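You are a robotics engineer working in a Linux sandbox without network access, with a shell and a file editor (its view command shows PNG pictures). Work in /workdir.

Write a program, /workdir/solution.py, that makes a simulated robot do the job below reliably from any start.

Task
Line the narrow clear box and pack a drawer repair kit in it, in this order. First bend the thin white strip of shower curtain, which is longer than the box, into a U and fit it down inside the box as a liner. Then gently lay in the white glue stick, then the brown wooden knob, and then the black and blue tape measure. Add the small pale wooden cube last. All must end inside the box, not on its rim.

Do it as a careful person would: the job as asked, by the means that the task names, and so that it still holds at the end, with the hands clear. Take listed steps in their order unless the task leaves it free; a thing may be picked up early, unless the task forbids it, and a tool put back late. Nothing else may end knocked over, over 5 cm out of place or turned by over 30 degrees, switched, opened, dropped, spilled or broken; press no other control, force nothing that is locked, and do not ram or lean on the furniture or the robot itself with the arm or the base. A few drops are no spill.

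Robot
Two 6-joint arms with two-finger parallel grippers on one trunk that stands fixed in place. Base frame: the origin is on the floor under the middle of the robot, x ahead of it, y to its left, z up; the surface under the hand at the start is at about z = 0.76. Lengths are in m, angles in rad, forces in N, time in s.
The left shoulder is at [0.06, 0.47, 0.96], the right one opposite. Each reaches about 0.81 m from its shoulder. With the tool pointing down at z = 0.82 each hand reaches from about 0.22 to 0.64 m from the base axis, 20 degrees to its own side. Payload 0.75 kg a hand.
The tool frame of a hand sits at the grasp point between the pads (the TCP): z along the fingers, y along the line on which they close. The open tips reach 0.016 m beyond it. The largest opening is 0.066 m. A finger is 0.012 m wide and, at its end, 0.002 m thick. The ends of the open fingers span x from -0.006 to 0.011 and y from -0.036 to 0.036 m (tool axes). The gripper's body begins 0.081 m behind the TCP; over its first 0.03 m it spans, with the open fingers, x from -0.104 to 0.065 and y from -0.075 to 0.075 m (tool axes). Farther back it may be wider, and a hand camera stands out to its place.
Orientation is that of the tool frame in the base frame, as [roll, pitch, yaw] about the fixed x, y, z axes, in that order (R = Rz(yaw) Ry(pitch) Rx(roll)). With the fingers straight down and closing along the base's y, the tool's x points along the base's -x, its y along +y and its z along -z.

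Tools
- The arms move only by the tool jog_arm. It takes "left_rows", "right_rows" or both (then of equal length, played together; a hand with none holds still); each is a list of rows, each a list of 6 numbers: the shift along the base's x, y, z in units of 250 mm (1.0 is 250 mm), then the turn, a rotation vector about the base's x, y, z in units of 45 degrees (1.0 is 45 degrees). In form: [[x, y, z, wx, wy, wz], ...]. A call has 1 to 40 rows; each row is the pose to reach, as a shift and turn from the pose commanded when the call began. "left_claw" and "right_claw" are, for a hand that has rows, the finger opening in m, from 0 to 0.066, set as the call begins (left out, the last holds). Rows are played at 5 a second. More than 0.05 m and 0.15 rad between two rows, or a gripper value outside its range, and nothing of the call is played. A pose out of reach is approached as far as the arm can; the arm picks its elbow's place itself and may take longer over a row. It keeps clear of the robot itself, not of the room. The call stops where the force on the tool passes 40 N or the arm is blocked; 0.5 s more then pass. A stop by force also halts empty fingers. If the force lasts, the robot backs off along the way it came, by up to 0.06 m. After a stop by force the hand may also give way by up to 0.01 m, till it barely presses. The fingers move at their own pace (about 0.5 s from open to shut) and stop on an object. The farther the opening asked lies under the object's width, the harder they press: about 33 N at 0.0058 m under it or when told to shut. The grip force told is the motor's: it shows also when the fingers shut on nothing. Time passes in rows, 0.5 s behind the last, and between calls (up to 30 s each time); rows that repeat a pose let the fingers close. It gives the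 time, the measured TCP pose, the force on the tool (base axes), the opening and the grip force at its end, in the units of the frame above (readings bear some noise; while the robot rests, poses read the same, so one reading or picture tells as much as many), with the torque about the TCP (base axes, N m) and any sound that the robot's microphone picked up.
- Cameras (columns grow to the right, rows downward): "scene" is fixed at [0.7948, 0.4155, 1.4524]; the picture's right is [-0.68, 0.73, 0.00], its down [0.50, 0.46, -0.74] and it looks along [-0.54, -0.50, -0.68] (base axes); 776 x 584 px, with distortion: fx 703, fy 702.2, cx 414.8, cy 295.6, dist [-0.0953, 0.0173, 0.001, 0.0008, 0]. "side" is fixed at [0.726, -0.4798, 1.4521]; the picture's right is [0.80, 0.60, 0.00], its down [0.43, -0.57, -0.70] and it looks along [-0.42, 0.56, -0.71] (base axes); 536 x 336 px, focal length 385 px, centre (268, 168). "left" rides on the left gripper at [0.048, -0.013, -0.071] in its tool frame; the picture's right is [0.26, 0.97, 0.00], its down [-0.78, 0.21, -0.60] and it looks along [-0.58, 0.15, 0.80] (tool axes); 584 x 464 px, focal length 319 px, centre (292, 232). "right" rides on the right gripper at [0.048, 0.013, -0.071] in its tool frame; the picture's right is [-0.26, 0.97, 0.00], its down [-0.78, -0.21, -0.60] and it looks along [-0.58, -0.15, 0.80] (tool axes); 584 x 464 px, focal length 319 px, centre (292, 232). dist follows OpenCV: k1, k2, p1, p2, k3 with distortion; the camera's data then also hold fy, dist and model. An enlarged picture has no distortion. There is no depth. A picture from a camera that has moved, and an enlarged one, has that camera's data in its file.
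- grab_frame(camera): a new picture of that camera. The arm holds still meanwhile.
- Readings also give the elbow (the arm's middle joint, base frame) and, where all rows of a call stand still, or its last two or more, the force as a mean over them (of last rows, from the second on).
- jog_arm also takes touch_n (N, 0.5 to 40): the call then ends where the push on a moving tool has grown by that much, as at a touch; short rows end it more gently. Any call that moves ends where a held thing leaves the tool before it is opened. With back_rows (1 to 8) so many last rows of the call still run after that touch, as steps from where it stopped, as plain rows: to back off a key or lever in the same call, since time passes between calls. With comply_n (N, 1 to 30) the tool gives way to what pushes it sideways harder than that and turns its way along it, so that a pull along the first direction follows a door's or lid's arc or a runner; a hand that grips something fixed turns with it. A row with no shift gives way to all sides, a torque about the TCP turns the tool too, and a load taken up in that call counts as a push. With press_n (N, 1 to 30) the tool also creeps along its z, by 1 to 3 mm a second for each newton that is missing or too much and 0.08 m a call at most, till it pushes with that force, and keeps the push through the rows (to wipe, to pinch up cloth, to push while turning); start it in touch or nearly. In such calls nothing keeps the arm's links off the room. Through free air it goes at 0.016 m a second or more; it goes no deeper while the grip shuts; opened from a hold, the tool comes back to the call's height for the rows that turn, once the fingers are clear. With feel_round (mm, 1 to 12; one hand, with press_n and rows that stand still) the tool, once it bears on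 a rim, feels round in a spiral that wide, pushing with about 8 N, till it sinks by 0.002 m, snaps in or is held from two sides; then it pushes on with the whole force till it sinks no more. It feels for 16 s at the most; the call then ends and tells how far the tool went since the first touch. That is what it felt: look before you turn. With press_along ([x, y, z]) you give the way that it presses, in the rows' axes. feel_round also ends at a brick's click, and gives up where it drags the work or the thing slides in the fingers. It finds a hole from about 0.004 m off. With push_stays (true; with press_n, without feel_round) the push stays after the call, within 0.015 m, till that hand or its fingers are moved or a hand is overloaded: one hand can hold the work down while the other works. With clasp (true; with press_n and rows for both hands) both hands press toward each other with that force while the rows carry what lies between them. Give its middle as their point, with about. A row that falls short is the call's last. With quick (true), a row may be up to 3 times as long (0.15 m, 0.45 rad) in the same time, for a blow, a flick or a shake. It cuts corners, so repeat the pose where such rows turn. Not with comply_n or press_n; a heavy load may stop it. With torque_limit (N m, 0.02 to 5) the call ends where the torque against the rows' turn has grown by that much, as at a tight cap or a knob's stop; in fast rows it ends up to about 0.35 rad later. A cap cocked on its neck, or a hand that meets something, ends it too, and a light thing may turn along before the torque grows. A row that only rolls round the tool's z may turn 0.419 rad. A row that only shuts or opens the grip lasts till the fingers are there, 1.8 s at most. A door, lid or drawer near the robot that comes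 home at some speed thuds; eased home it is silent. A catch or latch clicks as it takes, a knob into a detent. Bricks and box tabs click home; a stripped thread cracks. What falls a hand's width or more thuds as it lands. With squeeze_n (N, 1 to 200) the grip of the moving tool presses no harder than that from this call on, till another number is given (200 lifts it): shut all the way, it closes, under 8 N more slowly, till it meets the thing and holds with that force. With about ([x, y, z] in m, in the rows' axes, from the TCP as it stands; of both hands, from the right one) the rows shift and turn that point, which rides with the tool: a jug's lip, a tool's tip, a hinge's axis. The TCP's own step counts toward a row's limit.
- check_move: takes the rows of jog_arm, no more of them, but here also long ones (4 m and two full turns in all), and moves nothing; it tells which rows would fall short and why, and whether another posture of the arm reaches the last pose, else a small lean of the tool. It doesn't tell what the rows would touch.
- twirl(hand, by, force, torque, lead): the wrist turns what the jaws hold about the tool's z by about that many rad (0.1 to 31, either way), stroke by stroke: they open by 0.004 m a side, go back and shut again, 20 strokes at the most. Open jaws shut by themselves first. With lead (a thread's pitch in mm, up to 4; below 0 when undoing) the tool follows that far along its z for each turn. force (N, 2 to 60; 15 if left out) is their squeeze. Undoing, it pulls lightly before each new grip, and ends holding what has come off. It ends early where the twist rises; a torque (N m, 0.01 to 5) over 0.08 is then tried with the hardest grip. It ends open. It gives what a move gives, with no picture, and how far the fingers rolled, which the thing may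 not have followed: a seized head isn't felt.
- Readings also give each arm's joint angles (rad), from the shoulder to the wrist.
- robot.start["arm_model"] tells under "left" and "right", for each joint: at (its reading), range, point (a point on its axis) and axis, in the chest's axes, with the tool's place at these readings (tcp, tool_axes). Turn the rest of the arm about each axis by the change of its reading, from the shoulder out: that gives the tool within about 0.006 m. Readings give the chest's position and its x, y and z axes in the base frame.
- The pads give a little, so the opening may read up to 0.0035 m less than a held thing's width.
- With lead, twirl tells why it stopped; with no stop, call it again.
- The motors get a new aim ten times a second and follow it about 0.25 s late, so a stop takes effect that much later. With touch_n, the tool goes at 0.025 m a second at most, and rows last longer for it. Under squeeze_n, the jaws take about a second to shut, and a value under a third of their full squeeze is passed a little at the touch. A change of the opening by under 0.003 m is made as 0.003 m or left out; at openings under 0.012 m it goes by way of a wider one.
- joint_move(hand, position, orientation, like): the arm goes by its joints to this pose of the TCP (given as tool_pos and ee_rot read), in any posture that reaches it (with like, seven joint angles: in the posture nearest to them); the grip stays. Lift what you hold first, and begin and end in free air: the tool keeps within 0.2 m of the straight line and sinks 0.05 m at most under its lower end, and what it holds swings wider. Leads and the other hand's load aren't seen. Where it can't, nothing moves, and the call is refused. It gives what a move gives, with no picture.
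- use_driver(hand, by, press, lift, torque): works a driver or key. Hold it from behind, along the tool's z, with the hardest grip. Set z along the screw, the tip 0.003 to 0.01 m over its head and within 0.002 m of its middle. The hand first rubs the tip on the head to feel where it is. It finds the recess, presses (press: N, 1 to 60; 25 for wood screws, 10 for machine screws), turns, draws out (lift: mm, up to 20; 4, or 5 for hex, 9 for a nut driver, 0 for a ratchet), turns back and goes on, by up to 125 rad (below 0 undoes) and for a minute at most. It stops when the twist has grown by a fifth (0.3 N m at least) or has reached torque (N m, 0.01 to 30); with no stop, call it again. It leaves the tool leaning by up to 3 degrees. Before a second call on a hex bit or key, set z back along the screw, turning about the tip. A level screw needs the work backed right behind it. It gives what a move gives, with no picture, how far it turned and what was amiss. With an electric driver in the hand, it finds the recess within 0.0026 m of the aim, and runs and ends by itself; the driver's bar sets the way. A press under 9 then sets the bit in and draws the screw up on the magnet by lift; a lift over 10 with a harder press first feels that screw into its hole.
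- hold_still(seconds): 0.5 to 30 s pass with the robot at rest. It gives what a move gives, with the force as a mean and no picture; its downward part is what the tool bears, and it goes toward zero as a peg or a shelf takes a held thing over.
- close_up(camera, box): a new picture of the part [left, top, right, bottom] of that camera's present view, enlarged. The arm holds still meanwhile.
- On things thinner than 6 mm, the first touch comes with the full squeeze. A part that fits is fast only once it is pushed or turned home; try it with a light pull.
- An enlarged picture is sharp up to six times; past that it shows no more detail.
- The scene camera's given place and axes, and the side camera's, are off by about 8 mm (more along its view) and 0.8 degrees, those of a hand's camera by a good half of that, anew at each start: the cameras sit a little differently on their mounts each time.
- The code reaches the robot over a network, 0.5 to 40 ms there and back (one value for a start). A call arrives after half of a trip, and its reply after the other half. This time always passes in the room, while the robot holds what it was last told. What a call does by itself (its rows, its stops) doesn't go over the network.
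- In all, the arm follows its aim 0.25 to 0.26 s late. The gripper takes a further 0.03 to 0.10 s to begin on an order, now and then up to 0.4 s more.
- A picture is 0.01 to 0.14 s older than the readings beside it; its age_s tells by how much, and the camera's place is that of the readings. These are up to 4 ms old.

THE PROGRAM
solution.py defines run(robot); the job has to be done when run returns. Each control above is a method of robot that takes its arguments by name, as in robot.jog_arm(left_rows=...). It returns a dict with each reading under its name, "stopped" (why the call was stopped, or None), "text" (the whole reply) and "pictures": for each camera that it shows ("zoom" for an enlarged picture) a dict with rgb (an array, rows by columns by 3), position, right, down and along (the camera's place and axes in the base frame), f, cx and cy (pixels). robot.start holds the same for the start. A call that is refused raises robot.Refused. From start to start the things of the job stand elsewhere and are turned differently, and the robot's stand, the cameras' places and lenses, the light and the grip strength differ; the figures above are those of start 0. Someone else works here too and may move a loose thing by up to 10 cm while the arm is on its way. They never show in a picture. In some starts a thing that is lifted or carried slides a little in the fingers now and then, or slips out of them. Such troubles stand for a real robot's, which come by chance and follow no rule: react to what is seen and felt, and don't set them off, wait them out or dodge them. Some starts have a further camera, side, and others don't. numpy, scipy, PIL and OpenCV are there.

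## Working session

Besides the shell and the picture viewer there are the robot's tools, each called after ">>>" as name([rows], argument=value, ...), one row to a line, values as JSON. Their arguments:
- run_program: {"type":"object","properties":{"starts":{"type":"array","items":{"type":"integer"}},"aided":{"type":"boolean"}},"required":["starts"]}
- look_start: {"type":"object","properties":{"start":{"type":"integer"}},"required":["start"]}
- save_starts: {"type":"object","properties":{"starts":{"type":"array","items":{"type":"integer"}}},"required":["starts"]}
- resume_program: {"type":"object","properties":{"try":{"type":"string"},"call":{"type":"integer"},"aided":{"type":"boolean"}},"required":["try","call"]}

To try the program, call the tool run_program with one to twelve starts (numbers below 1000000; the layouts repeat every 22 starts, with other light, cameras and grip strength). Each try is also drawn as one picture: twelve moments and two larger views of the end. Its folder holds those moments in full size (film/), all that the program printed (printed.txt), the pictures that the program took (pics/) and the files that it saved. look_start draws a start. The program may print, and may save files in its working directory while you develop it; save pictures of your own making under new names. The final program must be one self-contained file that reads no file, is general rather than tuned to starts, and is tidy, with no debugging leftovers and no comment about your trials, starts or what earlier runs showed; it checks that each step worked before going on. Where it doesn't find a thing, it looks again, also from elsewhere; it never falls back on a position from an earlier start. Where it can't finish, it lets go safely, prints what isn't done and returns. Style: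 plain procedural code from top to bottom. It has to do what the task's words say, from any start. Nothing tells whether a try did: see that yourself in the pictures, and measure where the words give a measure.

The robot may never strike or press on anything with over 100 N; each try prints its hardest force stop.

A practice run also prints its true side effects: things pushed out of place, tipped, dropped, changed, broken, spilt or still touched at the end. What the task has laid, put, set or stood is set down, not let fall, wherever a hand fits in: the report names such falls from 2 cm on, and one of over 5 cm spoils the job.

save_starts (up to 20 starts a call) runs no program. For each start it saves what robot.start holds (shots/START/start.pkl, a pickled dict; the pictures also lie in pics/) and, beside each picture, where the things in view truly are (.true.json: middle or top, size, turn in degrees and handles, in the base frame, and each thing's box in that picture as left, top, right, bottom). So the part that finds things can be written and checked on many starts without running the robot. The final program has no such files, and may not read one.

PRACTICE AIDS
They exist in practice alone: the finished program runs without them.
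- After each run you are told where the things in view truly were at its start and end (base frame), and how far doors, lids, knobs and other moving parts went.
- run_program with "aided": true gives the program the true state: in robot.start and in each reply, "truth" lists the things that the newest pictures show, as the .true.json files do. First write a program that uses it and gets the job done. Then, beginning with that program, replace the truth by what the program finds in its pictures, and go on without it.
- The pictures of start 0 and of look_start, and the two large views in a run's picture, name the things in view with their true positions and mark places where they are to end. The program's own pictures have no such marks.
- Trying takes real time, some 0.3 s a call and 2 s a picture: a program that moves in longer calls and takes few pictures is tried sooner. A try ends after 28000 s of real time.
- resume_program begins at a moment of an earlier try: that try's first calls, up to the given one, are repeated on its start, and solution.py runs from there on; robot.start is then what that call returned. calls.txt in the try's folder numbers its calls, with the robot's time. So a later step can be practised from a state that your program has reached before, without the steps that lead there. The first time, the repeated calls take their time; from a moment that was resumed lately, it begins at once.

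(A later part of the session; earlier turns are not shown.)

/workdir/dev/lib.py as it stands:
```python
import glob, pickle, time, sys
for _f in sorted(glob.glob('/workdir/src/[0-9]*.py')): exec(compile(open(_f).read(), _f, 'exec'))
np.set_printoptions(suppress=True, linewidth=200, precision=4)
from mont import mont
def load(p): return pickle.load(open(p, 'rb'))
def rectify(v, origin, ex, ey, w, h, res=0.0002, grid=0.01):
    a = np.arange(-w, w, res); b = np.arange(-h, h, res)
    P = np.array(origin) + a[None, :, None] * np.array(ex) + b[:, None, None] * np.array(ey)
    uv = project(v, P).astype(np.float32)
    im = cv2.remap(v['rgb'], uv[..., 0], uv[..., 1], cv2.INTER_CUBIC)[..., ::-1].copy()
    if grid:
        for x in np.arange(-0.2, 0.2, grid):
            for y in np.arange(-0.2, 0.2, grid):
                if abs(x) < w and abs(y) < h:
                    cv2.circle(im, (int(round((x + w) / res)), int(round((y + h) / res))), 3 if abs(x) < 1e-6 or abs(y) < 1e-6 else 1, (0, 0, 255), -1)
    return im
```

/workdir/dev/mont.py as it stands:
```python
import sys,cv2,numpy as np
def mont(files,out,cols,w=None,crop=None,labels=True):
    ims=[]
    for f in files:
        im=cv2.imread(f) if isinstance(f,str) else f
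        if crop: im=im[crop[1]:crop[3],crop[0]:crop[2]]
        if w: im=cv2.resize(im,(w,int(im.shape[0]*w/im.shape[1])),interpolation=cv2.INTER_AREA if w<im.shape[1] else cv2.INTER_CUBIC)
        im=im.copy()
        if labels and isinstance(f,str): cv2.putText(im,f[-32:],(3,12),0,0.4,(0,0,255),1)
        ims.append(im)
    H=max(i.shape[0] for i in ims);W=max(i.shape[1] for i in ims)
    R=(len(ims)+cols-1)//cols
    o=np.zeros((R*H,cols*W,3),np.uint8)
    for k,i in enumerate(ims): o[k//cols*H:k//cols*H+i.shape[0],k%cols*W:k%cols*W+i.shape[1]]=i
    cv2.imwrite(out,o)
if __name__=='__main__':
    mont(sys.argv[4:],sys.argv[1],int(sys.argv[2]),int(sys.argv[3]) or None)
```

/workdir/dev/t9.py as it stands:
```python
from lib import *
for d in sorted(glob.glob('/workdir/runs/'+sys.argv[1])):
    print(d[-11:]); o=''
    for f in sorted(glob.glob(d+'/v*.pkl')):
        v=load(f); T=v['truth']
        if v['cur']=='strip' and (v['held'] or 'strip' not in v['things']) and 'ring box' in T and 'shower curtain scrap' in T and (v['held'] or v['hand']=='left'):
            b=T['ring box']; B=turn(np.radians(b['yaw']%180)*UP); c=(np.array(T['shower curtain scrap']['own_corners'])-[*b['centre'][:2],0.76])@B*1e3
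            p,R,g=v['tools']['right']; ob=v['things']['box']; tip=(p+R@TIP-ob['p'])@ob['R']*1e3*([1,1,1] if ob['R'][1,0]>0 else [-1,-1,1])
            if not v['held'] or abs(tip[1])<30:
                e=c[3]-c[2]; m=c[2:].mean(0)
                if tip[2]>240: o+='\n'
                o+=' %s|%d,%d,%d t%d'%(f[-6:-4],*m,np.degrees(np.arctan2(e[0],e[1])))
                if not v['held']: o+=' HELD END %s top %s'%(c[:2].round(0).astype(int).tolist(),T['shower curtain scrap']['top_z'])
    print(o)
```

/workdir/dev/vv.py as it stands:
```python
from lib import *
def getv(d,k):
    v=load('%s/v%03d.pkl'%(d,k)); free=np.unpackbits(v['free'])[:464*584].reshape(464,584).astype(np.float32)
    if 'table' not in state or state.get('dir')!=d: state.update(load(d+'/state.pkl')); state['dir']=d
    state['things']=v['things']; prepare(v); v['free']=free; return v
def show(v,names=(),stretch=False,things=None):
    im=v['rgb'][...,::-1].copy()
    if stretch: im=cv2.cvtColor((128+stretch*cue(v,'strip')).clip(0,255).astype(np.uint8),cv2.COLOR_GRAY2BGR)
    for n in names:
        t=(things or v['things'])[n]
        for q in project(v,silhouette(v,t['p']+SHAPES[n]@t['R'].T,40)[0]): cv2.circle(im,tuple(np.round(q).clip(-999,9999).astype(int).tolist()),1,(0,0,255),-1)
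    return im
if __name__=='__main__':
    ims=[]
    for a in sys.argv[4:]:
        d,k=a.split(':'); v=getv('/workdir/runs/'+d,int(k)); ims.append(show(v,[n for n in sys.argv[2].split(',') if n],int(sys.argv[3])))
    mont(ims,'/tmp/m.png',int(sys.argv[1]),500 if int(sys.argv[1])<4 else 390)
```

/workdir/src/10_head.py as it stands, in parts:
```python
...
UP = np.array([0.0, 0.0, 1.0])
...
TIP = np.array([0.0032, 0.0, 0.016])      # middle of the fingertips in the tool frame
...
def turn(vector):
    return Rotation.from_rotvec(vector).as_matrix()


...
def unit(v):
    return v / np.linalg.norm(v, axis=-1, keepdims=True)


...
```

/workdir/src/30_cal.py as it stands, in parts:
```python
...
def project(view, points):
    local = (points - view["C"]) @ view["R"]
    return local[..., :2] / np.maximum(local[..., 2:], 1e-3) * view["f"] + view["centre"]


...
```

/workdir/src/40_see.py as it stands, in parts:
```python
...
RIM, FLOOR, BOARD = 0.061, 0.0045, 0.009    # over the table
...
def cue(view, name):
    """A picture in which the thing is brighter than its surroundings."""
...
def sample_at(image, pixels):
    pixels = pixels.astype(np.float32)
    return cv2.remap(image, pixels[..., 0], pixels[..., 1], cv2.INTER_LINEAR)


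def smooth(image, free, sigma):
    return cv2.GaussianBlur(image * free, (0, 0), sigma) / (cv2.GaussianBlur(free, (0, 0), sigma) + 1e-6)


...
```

>>> run_program(starts=[4,8,10,14,16,3], aided=true)

```text
start 4: the program ran to its end; ended at 234 s after 203 calls; force stops 0; side effects: none; picture: runs/027_start4/film.png
truly, at the start (base frame, m): shower curtain scrap middle [0.42, -0.25, 0.761], its own corners [[0.313, -0.228, 0.76], [0.318, -0.288, 0.76], [0.526, -0.272, 0.76], [0.522, -0.212, 0.76]], 100% lying open; ring box top [0.45, -0.05, 0.764], turned -90.0 degrees; glue stick middle [0.33, -0.05, 0.774], turned 0.0 degrees; old wooden knob middle [0.356, 0.239, 0.773], turned 145.0 degrees; tape measure middle [0.447, 0.085, 0.793], turned 90.0 degrees; wooden block middle [0.446, -0.483, 0.772], turned -96.0 degrees; ring box middle [0.45, -0.05, 0.79], turned -90.0 degrees; gem cluster middle [0.574, -0.228, 0.763], turned -15.0 degrees; trial board middle [0.33, -0.05, 0.764], turned -90.0 degrees; gem cluster middle [0.602, -0.166, 0.763], turned -70.0 degrees; gem cluster middle [0.587, -0.387, 0.763], turned 40.0 degrees; gem cluster middle [0.612, -0.446, 0.763], turned -82.0 degrees; clear gem middle [0.578, 0.013, 0.767], turned -137.0 degrees; clear gem middle [0.599, -0.003, 0.767], turned -8.0 degrees; clear gem middle [0.607, 0.021, 0.767], turned -133.0 degrees; clear gem middle [0.586, 0.038, 0.767], turned 154.0 degrees
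truly, at the end (base frame, m): shower curtain scrap middle [0.45, -0.057, 0.771], its own corners [[0.425, -0.121, 0.766], [0.46, -0.131, 0.784], [0.475, -0.059, 0.764], [0.416, -0.053, 0.764]], 61% lying open; ring box top [0.449, -0.06, 0.764], turned -92.0 degrees; glue stick middle [0.33, -0.05, 0.774], turned 0.0 degrees; old wooden knob middle [0.356, 0.239, 0.773], turned 145.0 degrees; tape measure middle [0.447, 0.085, 0.793], turned 90.0 degrees; wooden block middle [0.446, -0.483, 0.772], turned -96.0 degrees; ring box middle [0.449, -0.06, 0.79], turned -92.0 degrees; orange gem middle [0.58, 0.192, 0.767], turned 91.0 degrees; black gem middle [0.582, 0.155, 0.767], turned 67.0 degrees; black gem middle [0.602, 0.181, 0.767], turned -136.0 degrees; blue dish middle [0.605, 0.175, 0.773], turned -90.0 degrees; blue gem middle [0.613, 0.202, 0.767], turned -90.0 degrees; green dish middle [0.605, 0.325, 0.773], turned -90.0 degrees; gem cluster middle [0.587, -0.387, 0.763], turned 40.0 degrees; orange gem middle [0.609, 0.159, 0.767], turned -83.0 degrees; gem cluster middle [0.574, -0.228, 0.763], turned -15.0 degrees

start 8: the program ran to its end; ended at 221 s after 192 calls; force stops 0; side effects: none; picture: runs/027_start8/film.png
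truly, at the start (base frame, m): shower curtain scrap middle [0.37, -0.2, 0.761], its own corners [[0.264, -0.178, 0.76], [0.268, -0.238, 0.76], [0.476, -0.222, 0.76], [0.472, -0.162, 0.76]], 100% lying open; ring box top [0.408, -0.045, 0.764], turned 100.0 degrees; glue stick middle [0.28, 0.0, 0.774], turned 0.0 degrees; old wooden knob middle [0.315, 0.176, 0.773], turned 58.0 degrees; tape measure middle [0.443, 0.179, 0.793], turned -78.0 degrees; wooden block middle [0.354, -0.292, 0.772], turned 98.0 degrees; ring box middle [0.408, -0.045, 0.79], turned 100.0 degrees; trial board middle [0.28, 0.0, 0.764], turned -90.0 degrees; clear gem middle [0.528, 0.063, 0.767], turned -137.0 degrees; clear gem middle [0.536, 0.088, 0.767], turned 155.0 degrees; white dish middle [0.555, 0.075, 0.773], turned -90.0 degrees; clear gem middle [0.549, 0.047, 0.767], turned -8.0 degrees; clear gem middle [0.557, 0.071, 0.767], turned -133.0 degrees; black gem middle [0.532, 0.205, 0.767], turned 67.0 degrees; clear gem middle [0.564, 0.093, 0.767], turned -67.0 degrees; orange gem middle [0.53, 0.242, 0.767], turned 91.0 degrees
truly, at the end (base frame, m): shower curtain scrap middle [0.411, -0.073, 0.78], its own corners [[0.405, -0.125, 0.803], [0.436, -0.111, 0.783], [0.428, 0.008, 0.769], [0.369, 0.0, 0.767]], 60% lying open; ring box top [0.408, -0.05, 0.764], turned 101.0 degrees; glue stick middle [0.28, 0.0, 0.774], turned 0.0 degrees; old wooden knob middle [0.315, 0.176, 0.773], turned 58.0 degrees; tape measure middle [0.443, 0.179, 0.793], turned -78.0 degrees; wooden block middle [0.354, -0.292, 0.772], turned 98.0 degrees; ring box middle [0.408, -0.05, 0.79], turned 101.0 degrees; orange gem middle [0.53, 0.242, 0.767], turned 91.0 degrees; black gem middle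 [0.532, 0.205, 0.767], turned 67.0 degrees; black gem middle [0.552, 0.231, 0.767], turned -136.0 degrees; blue dish middle [0.555, 0.225, 0.773], turned -90.0 degrees; gem cluster middle [0.537, -0.337, 0.763], turned 40.0 degrees; orange gem middle [0.559, 0.209, 0.767], turned -83.0 degrees; blue gem middle [0.563, 0.252, 0.767], turned -90.0 degrees; black gem middle [0.579, 0.223, 0.767], turned 165.0 degrees; green dish middle [0.555, 0.375, 0.773], turned -90.0 degrees

start 10: the program ran to its end; ended at 231 s after 208 calls; force stops 0; side effects: none; picture: runs/027_start10/film.png
truly, at the start (base frame, m): shower curtain scrap middle [0.37, -0.2, 0.761], its own corners [[0.264, -0.178, 0.76], [0.268, -0.238, 0.76], [0.476, -0.222, 0.76], [0.472, -0.162, 0.76]], 100% lying open; ring box top [0.415, -0.02, 0.764], turned -76.0 degrees; glue stick middle [0.28, 0.0, 0.774], turned 0.0 degrees; old wooden knob middle [0.333, 0.202, 0.773], turned -175.0 degrees; tape measure middle [0.332, 0.273, 0.793], turned 48.0 degrees; wooden block middle [0.274, -0.264, 0.772], turned 139.0 degrees; ring box middle [0.415, -0.02, 0.79], turned -76.0 degrees; trial board middle [0.28, 0.0, 0.764], turned -90.0 degrees; black gem middle [0.532, 0.205, 0.767], turned 67.0 degrees; orange gem middle [0.53, 0.242, 0.767], turned 91.0 degrees; clear gem middle [0.536, 0.088, 0.767], turned 154.0 degrees; blue dish middle [0.555, 0.225, 0.773], turned -90.0 degrees; black gem middle [0.552, 0.231, 0.767], turned -136.0 degrees; orange gem middle [0.559, 0.209, 0.767], turned -83.0 degrees; clear gem middle [0.528, 0.063, 0.767], turned -137.0 degrees; gem cluster middle [0.524, -0.178, 0.763], turned -15.0 degrees
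truly, at the end (base frame, m): shower curtain scrap middle [0.422, -0.045, 0.779], its own corners [[0.416, -0.099, 0.808], [0.451, -0.08, 0.78], [0.435, 0.035, 0.769], [0.377, 0.024, 0.769]], 60% lying open; ring box top [0.417, -0.024, 0.764], turned -77.0 degrees; glue stick middle [0.28, 0.0, 0.774], turned 0.0 degrees; old wooden knob middle [0.333, 0.202, 0.773], turned -175.0 degrees; tape measure middle [0.332, 0.273, 0.793], turned 48.0 degrees; wooden block middle [0.274, -0.264, 0.772], turned 139.0 degrees; ring box middle [0.417, -0.024, 0.79], turned -77.0 degrees; orange gem middle [0.53, 0.242, 0.767], turned 91.0 degrees; black gem middle [0.532, 0.205, 0.767], turned 67.0 degrees; black gem middle [0.552, 0.231, 0.767], turned -136.0 degrees; blue dish middle [0.555, 0.225, 0.773], turned -90.0 degrees; blue gem middle [0.563, 0.252, 0.767], turned -90.0 degrees; orange gem middle [0.559, 0.209, 0.767], turned -83.0 degrees; gem cluster middle [0.537, -0.337, 0.763], turned 40.0 degrees; black gem middle [0.579, 0.223, 0.767], turned 165.0 degrees; gem cluster middle [0.524, -0.178, 0.763], turned -15.0 degrees

start 14: the program ran to its end; ended at 224 s after 201 calls; force stops 0; side effects: none; picture: runs/027_start14/film.png
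truly, at the start (base frame, m): shower curtain scrap middle [0.37, -0.15, 0.761], its own corners [[0.264, -0.128, 0.76], [0.268, -0.188, 0.76], [0.476, -0.172, 0.76], [0.472, -0.112, 0.76]], 100% lying open; ring box top [0.414, 0.043, 0.764], turned -78.0 degrees; glue stick middle [0.28, 0.05, 0.774], turned 0.0 degrees; old wooden knob middle [0.367, 0.25, 0.773], turned 97.0 degrees; tape measure middle [0.36, 0.33, 0.793], turned 142.0 degrees; wooden block middle [0.392, -0.39, 0.772], turned 124.0 degrees; ring box middle [0.414, 0.043, 0.79], turned -78.0 degrees; trial board middle [0.28, 0.05, 0.764], turned -90.0 degrees; gem cluster middle [0.524, -0.128, 0.763], turned -15.0 degrees; gem cluster middle [0.552, -0.066, 0.763], turned -70.0 degrees; gem cluster middle [0.537, -0.287, 0.763], turned 40.0 degrees; clear gem middle [0.528, 0.113, 0.767], turned -137.0 degrees; clear gem middle [0.549, 0.097, 0.767], turned -8.0 degrees; clear gem middle [0.536, 0.138, 0.767], turned 154.0 degrees; clear gem middle [0.557, 0.121, 0.767], turned -133.0 degrees; white dish middle [0.555, 0.125, 0.773], turned -90.0 degrees
truly, at the end (base frame, m): shower curtain scrap middle [0.418, 0.02, 0.776], its own corners [[0.406, -0.03, 0.799], [0.441, -0.025, 0.777], [0.431, 0.1, 0.766], [0.373, 0.087, 0.77]], 60% lying open; ring box top [0.414, 0.04, 0.764], turned -77.0 degrees; glue stick middle [0.28, 0.05, 0.774], turned 0.0 degrees; old wooden knob middle [0.367, 0.25, 0.773], turned 97.0 degrees; tape measure middle [0.36, 0.33, 0.793], turned 142.0 degrees; wooden block middle [0.392, -0.39, 0.772], turned 124.0 degrees; ring box middle [0.414, 0.04, 0.79], turned -77.0 degrees; orange gem middle [0.53, 0.292, 0.767], turned 91.0 degrees; black gem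 middle [0.532, 0.255, 0.767], turned 67.0 degrees; black gem middle [0.552, 0.281, 0.767], turned -136.0 degrees; blue dish middle [0.555, 0.275, 0.773], turned -90.0 degrees; blue gem middle [0.563, 0.302, 0.767], turned -90.0 degrees; gem cluster middle [0.537, -0.287, 0.763], turned 40.0 degrees; orange gem middle [0.559, 0.259, 0.767], turned -83.0 degrees; black gem middle [0.579, 0.273, 0.767], turned 165.0 degrees; gem cluster middle [0.524, -0.128, 0.763], turned -15.0 degrees
truly, parts that move: glue gun switch slides from 0 (shut) to 10 (open) mm: 0 at the start, 0 to 0 on the way, 0 at the end

start 16: the program ran to its end; ended at 172 s after 144 calls; force stops 0; side effects: curtain scrap is still touched; picture: runs/027_start16/film.png
truly, at the start (base frame, m): shower curtain scrap middle [0.42, -0.15, 0.761], its own corners [[0.314, -0.128, 0.76], [0.318, -0.188, 0.76], [0.526, -0.172, 0.76], [0.522, -0.112, 0.76]], 100% lying open; ring box top [0.464, 0.084, 0.764], turned 84.0 degrees; glue stick middle [0.33, 0.05, 0.774], turned 0.0 degrees; old wooden knob middle [0.356, 0.228, 0.773], turned 144.0 degrees; tape measure middle [0.467, 0.341, 0.793], turned 160.0 degrees; wooden block middle [0.325, -0.266, 0.772], turned 86.0 degrees; ring box middle [0.464, 0.084, 0.79], turned 84.0 degrees; trial board middle [0.33, 0.05, 0.764], turned -90.0 degrees; gem cluster middle [0.574, -0.128, 0.763], turned -15.0 degrees; gem cluster middle [0.602, -0.066, 0.763], turned -70.0 degrees; gem cluster middle [0.587, -0.287, 0.763], turned 40.0 degrees; clear gem middle [0.578, 0.113, 0.767], turned -137.0 degrees; clear gem middle [0.599, 0.097, 0.767], turned -8.0 degrees; clear gem middle [0.586, 0.138, 0.767], turned 155.0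 degrees; clear gem middle [0.607, 0.121, 0.767], turned -133.0 degrees; white dish middle [0.605, 0.125, 0.773], turned -90.0 degrees
truly, at the end (base frame, m): shower curtain scrap middle [0.461, 0.04, 0.807], its own corners [[0.44, -0.009, 0.874], [0.482, -0.001, 0.847], [0.488, 0.116, 0.764], [0.428, 0.112, 0.765]], 58% lying open; ring box top [0.46, 0.068, 0.764], turned 87.0 degrees; glue stick middle [0.33, 0.05, 0.774], turned 0.0 degrees; old wooden knob middle [0.356, 0.228, 0.773], turned 144.0 degrees; tape measure middle [0.467, 0.341, 0.793], turned 160.0 degrees; wooden block middle [0.325, -0.266, 0.772], turned 86.0 degrees; ring box middle [0.46, 0.068, 0.79], turned 87.0 degrees; trial board middle [0.33, 0.05, 0.764], turned -90.0 degrees; clear gem middle [0.578, 0.113, 0.767], turned -137.0 degrees; gem cluster middle [0.602, -0.066, 0.763], turned -70.0 degrees; clear gem middle [0.599, 0.097, 0.767], turned -8.0 degrees; gem cluster middle [0.574, -0.128, 0.763], turned -15.0 degrees; clear gem middle [0.586, 0.138, 0.767], turned 155.0 degrees; white dish middle [0.605, 0.125, 0.773], turned -90.0 degrees; clear gem middle [0.607, 0.121, 0.767], turned -133.0 degrees; clear gem middle [0.614, 0.143, 0.767], turned -67.0 degrees
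e is out of the %s arm's reach" % hand)
<run_path>.Trouble: a place is out of the right arm's reach

start 3: the program ran to its end; ended at 236 s after 201 calls; force stops 0; side effects: none; picture: runs/027_start3/film.png
truly, at the start (base frame, m): shower curtain scrap middle [0.37, -0.2, 0.761], its own corners [[0.264, -0.178, 0.76], [0.268, -0.238, 0.76], [0.476, -0.222, 0.76], [0.472, -0.162, 0.76]], 100% lying open; ring box top [0.404, 0.019, 0.764], turned 97.0 degrees; glue stick middle [0.28, 0.0, 0.774], turned 0.0 degrees; old wooden knob middle [0.393, 0.16, 0.773], turned 146.0 degrees; tape measure middle [0.322, 0.232, 0.793], turned -104.0 degrees; wooden block middle [0.235, -0.369, 0.772], turned 129.0 degrees; ring box middle [0.404, 0.019, 0.79], turned 97.0 degrees; gem cluster middle [0.524, -0.178, 0.763], turned -15.0 degrees; gem cluster middle [0.552, -0.116, 0.763], turned -70.0 degrees; trial board middle [0.28, 0.0, 0.764], turned -90.0 degrees; gem cluster middle [0.537, -0.337, 0.763], turned 40.0 degrees; clear gem middle [0.549, 0.047, 0.767], turned -8.0 degrees; clear gem middle [0.528, 0.063, 0.767], turned -137.0 degrees; gem cluster middle [0.562, -0.396, 0.763], turned -82.0 degrees; clear gem middle [0.557, 0.071, 0.767], turned -133.0 degrees; white dish middle [0.555, 0.075, 0.773], turned -90.0 degrees
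truly, at the end (base frame, m): shower curtain scrap middle [0.409, -0.007, 0.778], its own corners [[0.396, -0.059, 0.799], [0.435, -0.047, 0.779], [0.431, 0.071, 0.769], [0.372, 0.068, 0.768]], 62% lying open; ring box top [0.406, 0.015, 0.764], turned 96.0 degrees; glue stick middle [0.28, 0.0, 0.774], turned 0.0 degrees; old wooden knob middle [0.393, 0.16, 0.773], turned 146.0 degrees; tape measure middle [0.322, 0.232, 0.793], turned -104.0 degrees; wooden block middle [0.235, -0.369, 0.772], turned 129.0 degrees; ring box middle [0.406, 0.015, 0.79], turned 96.0 degrees; orange gem middle [0.53, 0.242, 0.767], turned 91.0 degrees; black gem middle [0.532, 0.205, 0.767], turned 67.0 degrees; black gem middle [0.552, 0.231, 0.767], turned -136.0 degrees; blue dish middle [0.555, 0.225, 0.773], turned -90.0 degrees; blue gem middle [0.563, 0.252, 0.767], turned -90.0 degrees; green dish middle [0.555, 0.375, 0.773], turned -90.0 degrees; orange gem middle [0.559, 0.209, 0.767], turned -83.0 degrees; gem cluster middle [0.524, -0.178, 0.763], turned -15.0 degrees; gem cluster middle [0.537, -0.337, 0.763], turned 40.0 degrees
```

```bash
cd /workdir/dev; python3 t9.py '027*' | cut -c1-190; grep -c PINCH_STRIP ../runs/027*/log.txt;  grep -E "STOP|Trouble|MEASURE" ../runs/027*/log.txt | cut -c9-100
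```

```text
027_start10

 04|39,-20,85 t15
 05|41,-7,84 t0 06|52,0,4 t2 07|52,0,4 t1 08|54,-1,4 t2 09|54,-1,4 t2
 10|103,-11,91 t9
 11|105,-5,89 t0 12|94,-2,16 t0 13|102,0,22 t-1 14|54,-1,8 t1 15|56,-1,12 t2
 16|100,-17,84 t16
 17|101,-13,85 t10
 18|101,-11,88 t10 19|72,1,0 t0 20|72,1,0 t0 21|106,3,26 t-3 22|63,-4,50 t7
 23|40,-20,87 t7
 24|38,-17,83 t5
 25|38,-19,86 t7 26|53,-2,4 t5 27|54,-1,4 t2 28|54,-1,5 t2 29|54,-1,6 t2 31|54,-1,9 t2 HELD END [[-73, 18, 48], [-62, -21, 20]] top 0.815
027_start14

 04|36,-20,92 t20
 05|42,-1,90 t0 06|52,2,4 t0 07|52,1,4 t0 08|54,0,5 t0 09|58,-1,18 t2
 10|105,-5,95 t0 11|93,5,19 t-2 12|101,5,22 t-1 13|54,-1,8 t1 14|58,-4,17 t8
 15|106,-3,91 t0 16|72,6,0 t0 17|77,5,0 t9 18|108,0,28 t-3 19|63,-4,42 t8
 20|39,-1,92 t1 21|50,3,4 t0 22|51,2,4 t-1 23|54,0,5 t0 24|54,0,6 t1 26|54,0,8 t0 HELD END [[-66, 24, 39], [-69, -12, 17]] top 0.811
027_start16

 03|-256,14,86 t100
 04|37,-21,91 t17
 05|42,-8,91 t-5 06|50,3,4 t0 07|51,2,4 t-1 08|54,0,4 t0 09|56,1,14 t-2
 10|120,-15,94 t2 11|95,9,19 t-2 12|102,9,23 t-2 13|53,1,5 t-3 14|58,4,17 t-7
/027_start3

 04|33,-25,94 t20
 05|40,-14,89 t0 06|50,1,4 t3 07|51,2,4 t0 08|53,0,4 t2 09|53,-1,5 t2
 10|100,-12,90 t4 11|95,0,20 t-3 12|105,6,28 t-3 13|55,-3,10 t6 14|58,-3,17 t6
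 15|101,-6,91 t7
 16|101,-2,91 t0 17|72,10,0 t0 18|78,9,0 t9 19|107,3,27 t-3 20|62,-3,38 t8
 21|38,3,89 t-4 22|49,3,4 t0 23|50,2,4 t0 24|54,-1,4 t3 25|54,-1,5 t3 27|54,-1,8 t3 HELD END [[-73, 18, 39], [-65, -22, 19]] top 0.816
/027_start4

 04|40,-1,86 t9
 05|39,4,84 t1 06|53,2,4 t-1 07|52,2,4 t0 08|54,0,5 t0 09|58,1,17 t-2
 10|102,8,85 t-3 11|94,3,14 t-1 12|100,2,21 t0 13|100,1,22 t0 14|62,-3,37 t9
 15|101,11,83 t-6
 16|100,9,74 t0 17|73,0,0 t0 18|79,-1,0 t9 19|100,-4,21 t0 20|65,-2,55 t6
 21|40,4,82 t4 22|-52,3,4 t3 23|-52,3,4 t3 24|-39,4,4 t3 25|-7,3,4 t7 27|3,3,4 t3 HELD END [[-62, 22, 6], [-71, -13, 24]] top 0.788
/027_start8

 04|35,-27,91 t11
 05|37,-17,88 t1 06|50,0,4 t1 07|50,0,4 t0 08|54,0,4 t1 09|54,0,4 t1
 10|102,-15,92 t5
 11|103,-11,92 t0 12|94,4,20 t-3 13|107,7,39 t-3 14|54,-1,8 t4 15|56,-3,12 t7
 16|104,-13,94 t0 17|72,11,0 t0 18|75,10,0 t6 19|108,3,27 t-3 20|62,-2,40 t5
 21|41,-8,90 t0 22|49,1,4 t3 23|50,2,4 t0 24|53,0,5 t2 25|54,0,5 t3 27|54,0,8 t3 HELD END [[-73, 17, 43], [-65, -16, 23]] top 0.818
../runs/027_start10/log.txt:1
../runs/027_start14/log.txt:1
../runs/027_start16/log.txt:1
../runs/027_start3/log.txt:1
../runs/027_start4/log.txt:1
../runs/027_start8/log.txt:1
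027_start10/log.txt:MEASURE lean 0.35 off -20 twist 16 0.0134533198833925
027_start10/log.txt:MEASURE lean 0.13 off -7 twist -1 0.003286650339954687
027_start10/log.txt:MEASURE lean 0.13 off -12 twist 9 0.0029048825892878266
027_start10/log.txt:MEASURE lean 0.00 off -6 twist 0 0.0020289008945263737
027_start10/log.txt:MEASURE lean 0.00 off -18 twist 17 0.00233255570886588
027_start10/log.txt:MEASURE lean -0.10 off -13 twist 10 0.03801161340947451
027_start10/log.txt:MEASURE lean -0.10 off -12 twist 10 0.03801161340947451
027_start10/log.txt:MEASURE lean -0.10 off -21 twist 7 0.06515548385906285
027_start10/log.txt:MEASURE lean -0.10 off -17 twist 5 0.06515548385906285
027_start10/log.txt:MEASURE lean -0.10 off -19 twist 7 0.06515548385906285
027_start14/log.txt:MEASURE lean 0.35 off -20 twist 21 0.025154392174130347
027_start14/log.txt:MEASURE lean 0.06 off -1 twist -0 0.25447022285657306
027_start14/log.txt:MEASURE lean 0.06 off -5 twist -1 0.28452768921075205
027_start14/log.txt:MEASURE lean 0.06 off -4 twist 1 0.3067363122905013
027_start14/log.txt:MEASURE lean 0.06 off -2 twist 1 0.25447022285657306
027_start16/log.txt:MEASURE lean 0.35 off -21 twist 18 0.6649286690037775
027_start16/log.txt:MEASURE lean 0.10 off -8 twist -5 2.489999224017918
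027_start16/log.txt:MEASURE lean 0.10 off -15 twist 3 3.7179741517909255
027_start16/log.txt:    raise Trouble("a place is out of the %s arm's reach" % hand)
027_start16/log.txt:<run_path>.Trouble: a place is out of the right arm's reach
027_start3/log.txt:MEASURE lean 0.35 off -25 twist 21 0.049899563083126985
027_start3/log.txt:MEASURE lean 0.06 off -14 twist -1 0.013137266729848605
027_start3/log.txt:MEASURE lean 0.06 off -13 twist 4 0.010534688842885467
027_start3/log.txt:MEASURE lean 0.06 off -6 twist 8 0.012430154239185864
027_start3/log.txt:MEASURE lean -0.05 off -3 twist -1 0.033463834462170446
027_start3/log.txt:MEASURE lean -0.05 off 3 twist -5 0.023220847258263982
027_start4/log.txt:MEASURE lean 0.35 off -1 twist 10 0.04203126518436348
027_start4/log.txt:MEASURE lean 0.22 off 4 twist 2 0.016810807913166796
027_start4/log.txt:MEASURE lean 0.22 off 8 twist -4 0.013908755294955123
027_start4/log.txt:MEASURE lean 0.22 off 11 twist -7 0.01639650721441518
027_start4/log.txt:MEASURE lean 0.31 off 9 twist -1 0.029333161652825658
027_start4/log.txt:MEASURE lean 0.31 off 4 twist 5 0.02990565840112911
027_start8/log.txt:MEASURE lean 0.35 off -27 twist 12 0.018460323952906886
027_start8/log.txt:MEASURE lean 0.18 off -17 twist 1 0.006084481974317752
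027_start8/log.txt:MEASURE lean 0.18 off -15 twist 5 0.005503752340114123
027_start8/log.txt:MEASURE lean 0.11 off -12 twist 0 0.003917262838372975
027_start8/log.txt:MEASURE lean 0.11 off -14 twist 0 0.004435049182105043
027_start8/log.txt:MEASURE lean 0.11 off -9 twist 0 0.00430440464489635
```

```bash
cd /workdir/dev; cat > hang.py <<'E'
from vv import *
def hangs(pat='02[4-7]*', lo=0.085):
    for d in sorted(glob.glob('/workdir/runs/'+pat)):
        for f in sorted(glob.glob(d+'/v*.pkl')):
            v=load(f); T=v['truth']
            if v['cur']=='strip' and v['held'] and v['hand']=='left' and T and 'ring box' in T and 'shower curtain scrap' in T:
                p,R,g=v['tools']['right']; ob=v['things']['box']; B0=ob['R'] if ob['R'][1,0]>0 else ob['R']@turn(np.pi*UP); tip=(p+R@TIP-ob['p'])@B0
                b=T['ring box']; B=turn(np.radians(b['yaw']%180)*UP); c=(np.array(T['shower curtain scrap']['own_corners'])-[*b['centre'][:2],0.76])@B
                if tip[2]>0.24 and abs(tip[1])<0.03 and tip[0]>lo-0.01 and c[2,2]>0.05:
                    yield d,int(f[-7:-4]),tip,c,dict(p=ob['p'],R=B0)
if __name__=='__main__':
    ims=[];seen=set()
    for d,k,tip,c,ob in hangs():
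        if d in seen: continue
        seen.add(d); v=getv(d,k); q=project(v,ob['p']+c[2:]@ob['R'].T); m=q.mean(0).astype(int)
        im=show(v,stretch=350); im=cv2.resize(im[m[1]-50:m[1]+110,m[0]-80:m[0]+80],None,fx=2,fy=2,interpolation=cv2.INTER_CUBIC)
        for x in q: cv2.circle(im,tuple(((x-m+[80,50])*2).astype(int).tolist()),3,(0,0,255),1)
        ims.append(im)
    mont(ims[:20],'/tmp/m.png',5,300); print(len(ims))
E
python3 hang.py
```

```text
21
```

View /tmp/m.png

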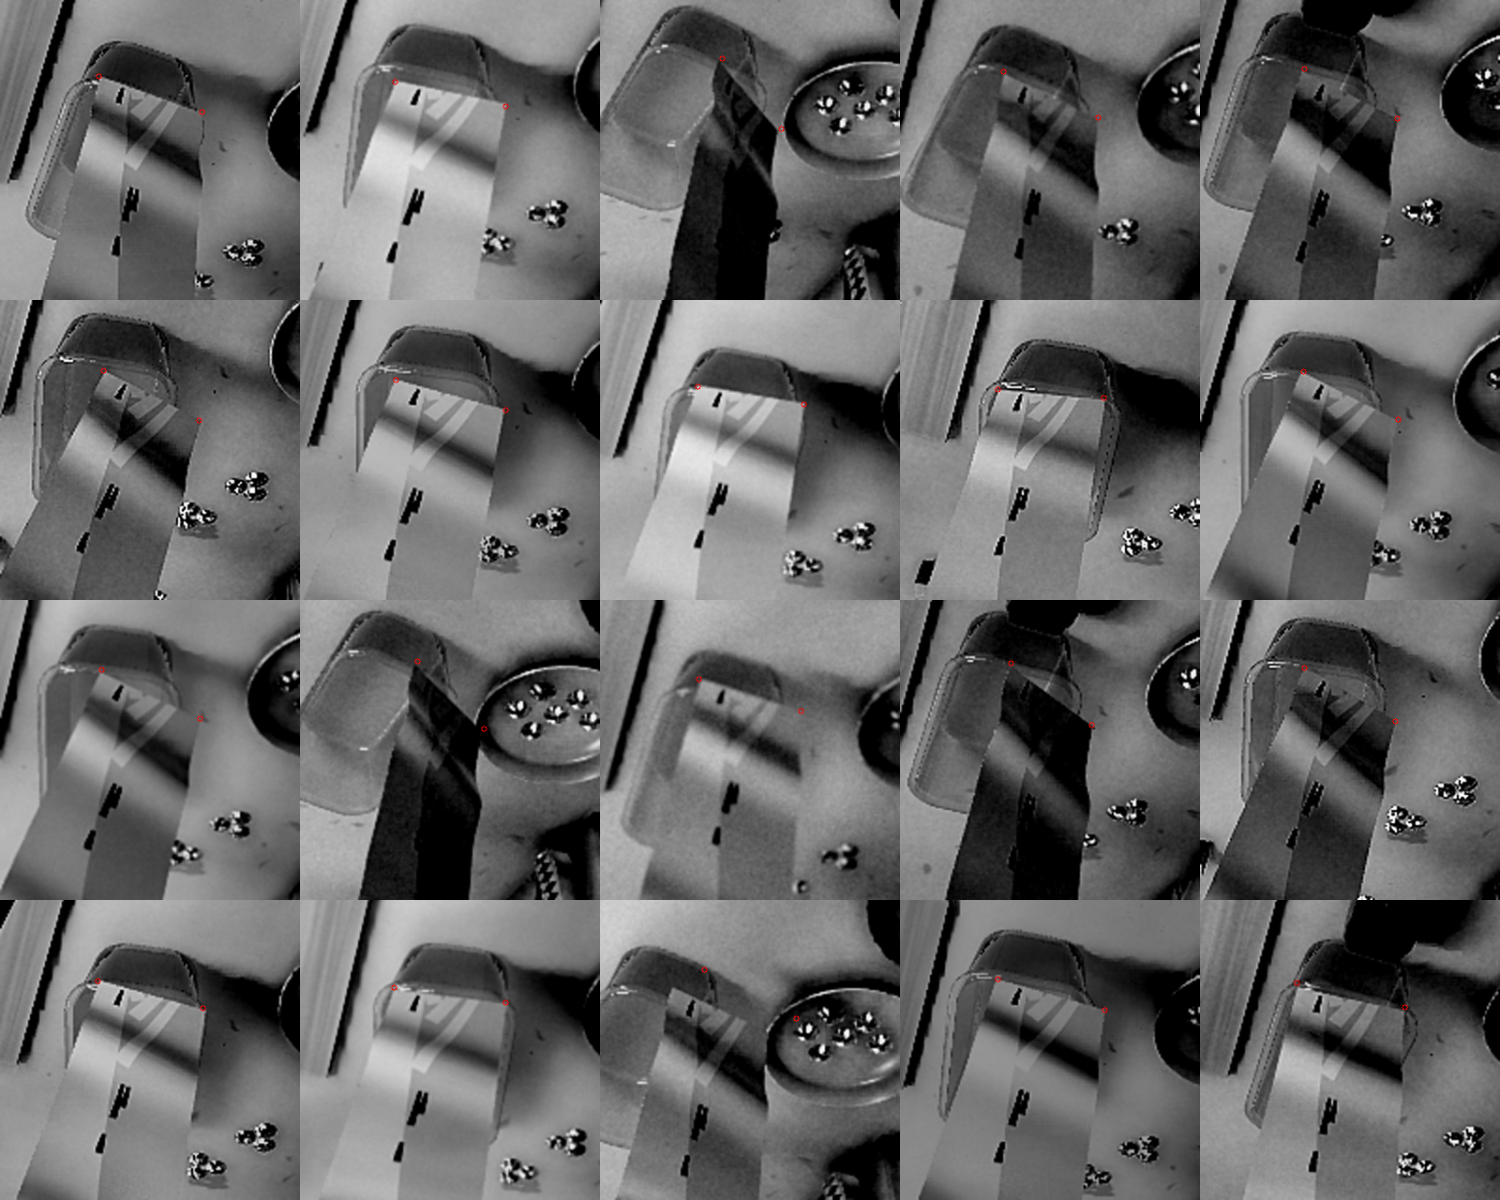

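```bash
cd /workdir/dev; cat > t11.py <<'E'
from lib import *
for d in sorted(glob.glob('/workdir/runs/02[67]*')):
    o=d[-11:]; n=0
    for f in sorted(glob.glob(d+'/v*.pkl')):
        v=load(f); T=v['truth']
        if v['cur']=='strip' and v['held'] and 'shower curtain scrap' in T:
            p,R,g=v['tools']['right']; tip=p+R@TIP
            if tip[2]<0.99: continue
            c=np.array(T['shower curtain scrap']['own_corners']); lat=unit(np.cross(UP,R[:,1])); fw=np.cross(lat,UP)
            gauge=v['things']['box']['p'][:2]-T['ring box']['centre'][:2] if 'ring box' in T else np.zeros(2)
            c[:,:2]+=gauge; c=c-tip; e=c[3]-c[2]
            o+=' | tilt %.2f lean %.2f off %.0f tw %.0f roll %.0f'%(np.arcsin(abs(R[2,1])),np.arcsin(R[:,2]@lat),1e3*c[2:].mean(0)@lat,np.degrees(np.arctan(e@fw/(e@lat))),np.degrees(np.arctan(e[2]/(e@lat))))
            n+=1
            if n==3: break
    print(o)
E
python3 t11.py
```

```text
026_start10 | tilt 1.05 lean -0.36 off -22 tw 20 roll -6 | tilt 1.05 lean -0.36 off -17 tw 19 roll -4 | tilt 1.05 lean -0.35 off -21 tw 28 roll -7
026_start14 | tilt 1.05 lean -0.38 off -24 tw 19 roll -8 | tilt 1.05 lean -0.36 off -22 tw 19 roll -7 | tilt 1.05 lean -0.35 off -19 tw 16 roll -6
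026_start16 | tilt 1.20 lean -0.35 off -18 tw 19 roll -6 | tilt 0.52 lean -0.36 off -26 tw 18 roll -8 | tilt 0.52 lean -0.36 off -25 tw 18 roll -8
/026_start2
026_start20 | tilt 1.05 lean -0.35 off -5 tw 0 roll -2 | tilt 0.52 lean -0.35 off -1 tw 2 roll -1 | tilt 0.52 lean -0.35 off 0 tw 2 roll -1
/026_start4 | tilt 1.06 lean -0.36 off -13 tw 24 roll -4 | tilt 0.51 lean -0.36 off -19 tw 28 roll -6 | tilt 0.51 lean -0.36 off -19 tw 27 roll -6
/026_start8 | tilt 1.05 lean -0.35 off -20 tw 22 roll -8 | tilt 1.05 lean -0.33 off -21 tw 41 roll -9
027_start10 | tilt 0.01 lean -0.35 off -21 tw 26 roll -7 | tilt 0.80 lean -0.35 off -20 tw 14 roll -6 | tilt 0.80 lean -0.11 off -7 tw -1 roll -2
027_start14 | tilt 0.01 lean -0.35 off -38 tw 16 roll -12 | tilt 0.80 lean -0.35 off -22 tw 21 roll -7 | tilt 0.80 lean -0.06 off -3 tw -1 roll -1
027_start16 | tilt 0.00 lean -0.35 off -25 tw 21 roll -8 | tilt 0.95 lean -0.35 off -20 tw 17 roll -6 | tilt 0.95 lean -0.10 off -8 tw -4 roll -3
/027_start3 | tilt 0.01 lean -0.36 off -26 tw 23 roll -8 | tilt 0.80 lean -0.36 off -25 tw 21 roll -8 | tilt 0.80 lean -0.06 off -14 tw -1 roll -5
/027_start4 | tilt 0.01 lean -0.36 off -7 tw 22 roll -2 | tilt 0.81 lean -0.36 off -1 tw 10 roll -1 | tilt 0.81 lean -0.22 off 6 tw 2 roll 0
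/027_start8 | tilt 0.01 lean -0.35 off -28 tw 20 roll -10 | tilt 0.80 lean -0.36 off -28 tw 12 roll -11 | tilt 0.80 lean -0.18 off -17 tw 1 roll -8
```

```bash
cd /workdir/dev; cat > crop.py <<'E'
from vv import *
ims=[]
for a in sys.argv[3:]:
    d,k=a.split(':'); v=getv('/workdir/runs/'+d,int(k)); b=v['things']['box']; m=project(v,b['p']+0.04*UP).astype(int); h=int(0.13*v['f']/np.linalg.norm(v['C']-b['p']-0.04*UP))
    im=cv2.copyMakeBorder(show(v,stretch=int(sys.argv[2])),300,300,300,300,cv2.BORDER_CONSTANT)
    ims.append(cv2.resize(im[300+m[1]-h:300+m[1]+h,300+m[0]-h:300+m[0]+h],(400,400),interpolation=cv2.INTER_CUBIC))
mont(ims,'/tmp/m.png',int(sys.argv[1]),1500//int(sys.argv[1]))
E
python3 crop.py 5 250 026_start10:4 026_start14:4 026_start16:4 026_start20:4 026_start4:4 027_start10:12 027_start14:11 027_start16:11 027_start3:11 027_start8:12 027_start10:21 027_start14:18 027_start4:19 027_start3:19 027_start8:19
```

```text
(no output)
```

View /tmp/m.png

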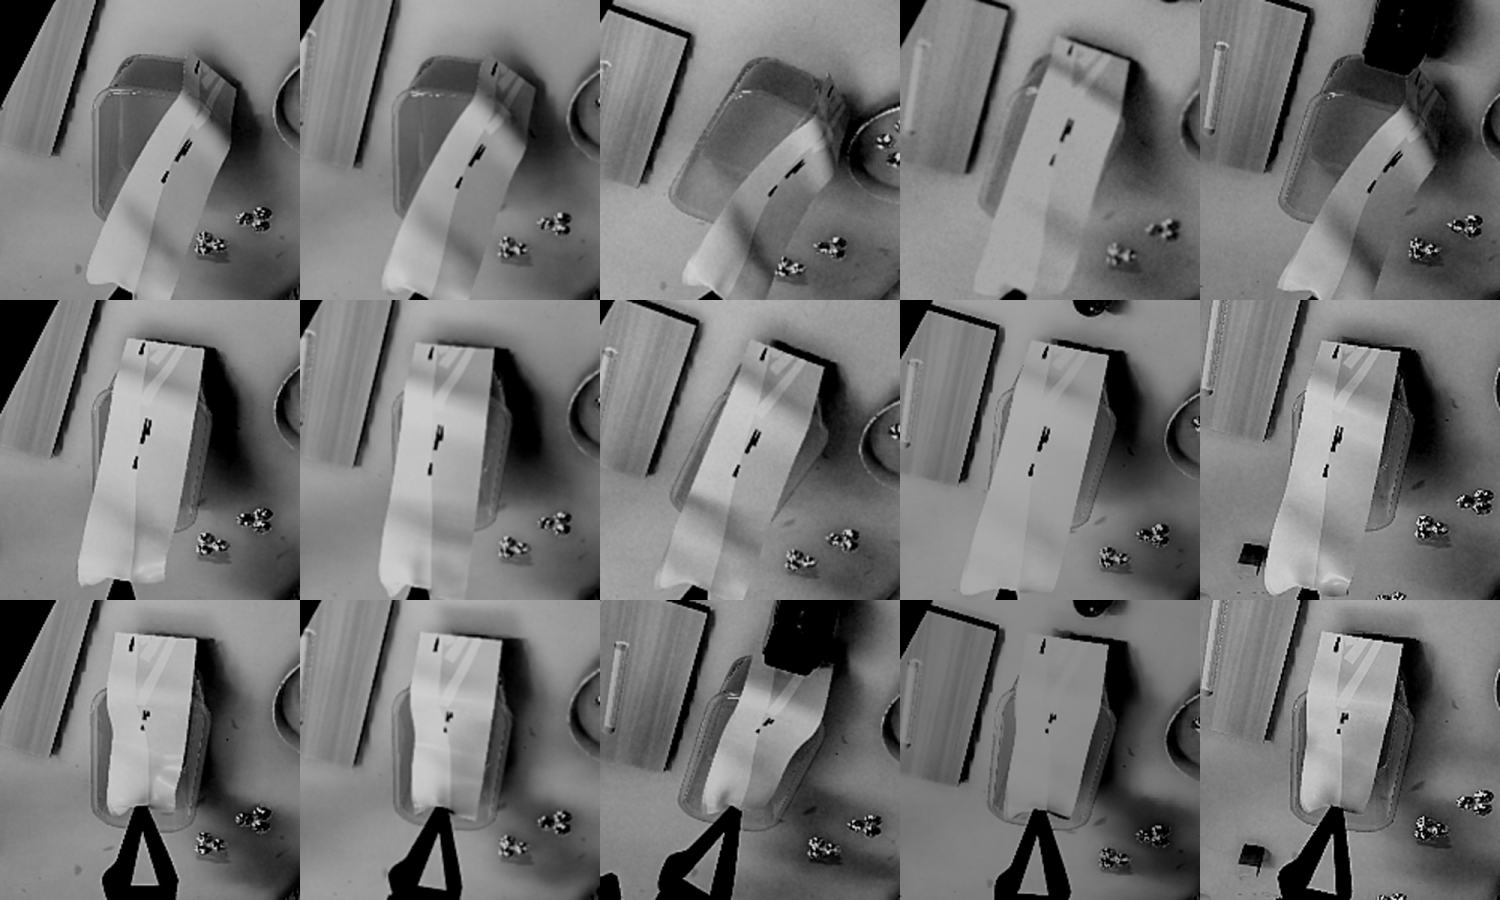

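```bash
cd /workdir/dev; grep -hE "gap 0.000[1-8]" ../runs/025_start{4,14}/log.txt | cut -c1-110; cat > t12.py <<'E'
from vv import *
def strip_offset(view, tips, rim, across):
    at_rim, at_tips, sag = (grid.reshape(-1, 1, 1) for grid in np.meshgrid(
        np.arange(-0.045, 0.046, 0.0015), np.arange(-0.015, 0.016, 0.003), (0.0, 0.008, 0.016, 0.024)))
    t = np.linspace(0.0, 0.6, 20)[:, None]
    line = rim + t * (tips - rim) + (at_rim * (1 - t) + at_tips * t) * across - 4 * sag * t * (1 - t) * UP
    image = smooth(cue(view, "strip"), view["free"], 1.0)
    steps = [sample_at(image, project(view, line + side * 0.028 * across)) - sample_at(image, project(view, line + side * 0.032 * across))
             for side in (-1, 1)]
    scores = np.tanh(np.array(steps) / 0.05).mean(axis=(0, 2))
    k=scores.argmax()
    return at_rim.flat[k], scores[k], at_tips.flat[k], sag.flat[k]
for d in sorted(glob.glob('/workdir/runs/02[4-7]*')):
    o=d[-11:]
    for f in sorted(glob.glob(d+'/v*.pkl')):
        v=load(f); T=v['truth']
        if v['cur']=='strip' and v['held'] and v['hand']=='left' and T and 'ring box' in T and 'shower curtain scrap' in T:
            p,R,g=v['tools']['right']; ob=v['things']['box']; B0=ob['R'] if ob['R'][1,0]>0 else ob['R']@turn(np.pi*UP); tip=(p+R@TIP-ob['p'])@B0
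            b=T['ring box']; B=turn(np.radians(b['yaw']%180)*UP); c=(np.array(T['shower curtain scrap']['own_corners'])-[*b['centre'][:2],0.76])@B
            if float(sys.argv[1])<tip[2]<float(sys.argv[2]) and abs(tip[1])<0.03:
                v=getv(d,int(f[-7:-4])); r=strip_offset(v,p+R@TIP,ob['p']+0.077*B0[:,0]+RIM*UP,B0[:,1])
                o+='\n   %s tip %s free %s -> off %.0f score %.2f tipoff %.0f sag %.0f'%(f[-6:-4],(tip*1e3).round(),(c[2:].mean(0)*1e3).round(),r[0]*1e3,r[1],r[2]*1e3,r[3]*1e3)
    if '\n' in o: print(o)
E
python3 t12.py 0.14 0.2
```

```text
  move r [0.452 0.037 0.26 ] err [-1.1 -0.1 -0.6] 0.4 F [12. 10.  0.] gap 0.0006 #176 
  move r [0.394 0.132 0.26 ] err [ 0.4 -0.8  2.2] 0.4 F [22. 24.  0.] gap 0.0006 #93 
026_start10
   04 tip [ -1.   1. 165.] free [ 74. -42.  16.] -> off -42 score 0.73 tipoff 9 sag 0
   09 tip [-12.   0. 177.] free [ 72. -51.  35.] -> off -40 score 0.75 tipoff -6 sag 16
   14 tip [  5.   2. 158.] free [ 69. -45.   8.] -> off -45 score 0.73 tipoff 9 sag 0
   19 tip [ -4.   1. 170.] free [ 59. -57.  22.] -> off -39 score 0.62 tipoff -15 sag 8
026_start14
   04 tip [ -2.   2. 166.] free [ 80. -40.  22.] -> off -39 score 0.72 tipoff 6 sag 8
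   09 tip [-10.   1. 177.] free [ 77. -48.  39.] -> off -40 score 0.75 tipoff -6 sag 24
   14 tip [  3.   2. 158.] free [ 85. -32.  14.] -> off -31 score 0.84 tipoff 6 sag 8
   20 tip [ -2.   1. 165.] free [ 82. -38.  22.] -> off -37 score 0.77 tipoff 9 sag 8
   25 tip [ -9.   2. 178.] free [ 81. -47.  44.] -> off -42 score 0.91 tipoff 3 sag 24
   26 tip [-43.  -0. 142.] free [20.  0.  5.] -> off -13 score 0.67 tipoff -12 sag 16
   30 tip [  5.   0. 157.] free [ 89. -31.  14.] -> off -28 score 0.87 tipoff 6 sag 8
   36 tip [ -2.  -1. 166.] free [ 86. -36.  24.] -> off -34 score 0.81 tipoff 9 sag 8
   41 tip [-13.  -0. 178.] free [-15.  -8.   6.] -> off -16 score 0.35 tipoff -6 sag 16
   42 tip [-42.  -2. 142.] free [-38.  10.   4.] -> off -6 score 0.52 tipoff -15 sag 16
   46 tip [  3.   1. 158.] free [ 91. -18.  16.] -> off -15 score 1.00 tipoff -6 sag 16
   51 tip [ -4.   1. 170.] free [ 99. -20.  38.] -> off -15 score 1.00 tipoff -6 sag 24
026_start16
   04 tip [ -2.   0. 165.] free [ 78. -42.  19.] -> off -18 score 0.58 tipoff -15 sag 16
   10 tip [ -3.   1. 165.] free [ 81. -39.  22.] -> off -18 score 0.61 tipoff -15 sag 16
026_start20
   04 tip [ -2.   1. 165.] free [92. -5. 11.] -> off -4 score 0.99 tipoff -0 sag 16
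   10 tip [ -1.   1. 166.] free [92. -5. 11.] -> off -4 score 1.00 tipoff -3 sag 24
   16 tip [ -2.   1. 165.] free [92. -5. 12.] -> off -6 score 1.00 tipoff -3 sag 24
/026_start4
   04 tip [ -2.   1. 164.] free [ 76. -41.  16.] -> off -22 score 0.58 tipoff -15 sag 24
   09 tip [ -1.   1. 165.] free [ 70. -46.  15.] -> off -24 score 0.51 tipoff -15 sag 8
   14 tip [-10.   1. 177.] free [  9. -50.  15.] -> off 29 score 0.46 tipoff 12 sag 0
   19 tip [  5.   2. 158.] free [19. 70. 49.] -> off 29 score 0.56 tipoff 15 sag 0
   24 tip [ -5.   1. 169.] free [-8. -1.  4.] -> off 29 score 0.73 tipoff 15 sag 24
/026_start8
   04 tip [ -2.   1. 166.] free [ 72. -45.  21.] -> off -31 score 0.60 tipoff -15 sag 24
027_start10
   12 tip [  0.   5. 159.] free [95. -3. 16.] -> off -1 score 1.00 tipoff -0 sag 16
027_start14
   11 tip [  1.   4. 162.] free [94.  6. 19.] -> off 6 score 1.00 tipoff -0 sag 24
027_start16
   11 tip [ -1.  11. 160.] free [96.  9. 20.] -> off 9 score 1.00 tipoff -3 sag 16
/027_start3
   11 tip [  1.  10. 162.] free [95.  1. 21.] -> off 5 score 1.00 tipoff -3 sag 24
/027_start4
   11 tip [  1.  -5. 162.] free [94.  3. 15.] -> off 3 score 1.00 tipoff 3 sag 24
/027_start8
   12 tip [  2.   9. 161.] free [94.  5. 20.] -> off 6 score 1.00 tipoff -0 sag 24
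```

```bash
cd /workdir/dev; python3 crop.py 5 250 024_start1:6 024_start2:6 024_start4:6 024_start8:6 025_start12:6 025_start10:17 027_start3:26 027_start4:26 026_start14:55 026_start4:28 024_start16:6 025_start8:6 026_start10:23 025_start2:24 025_start8:7
```

```text
(no output)
```

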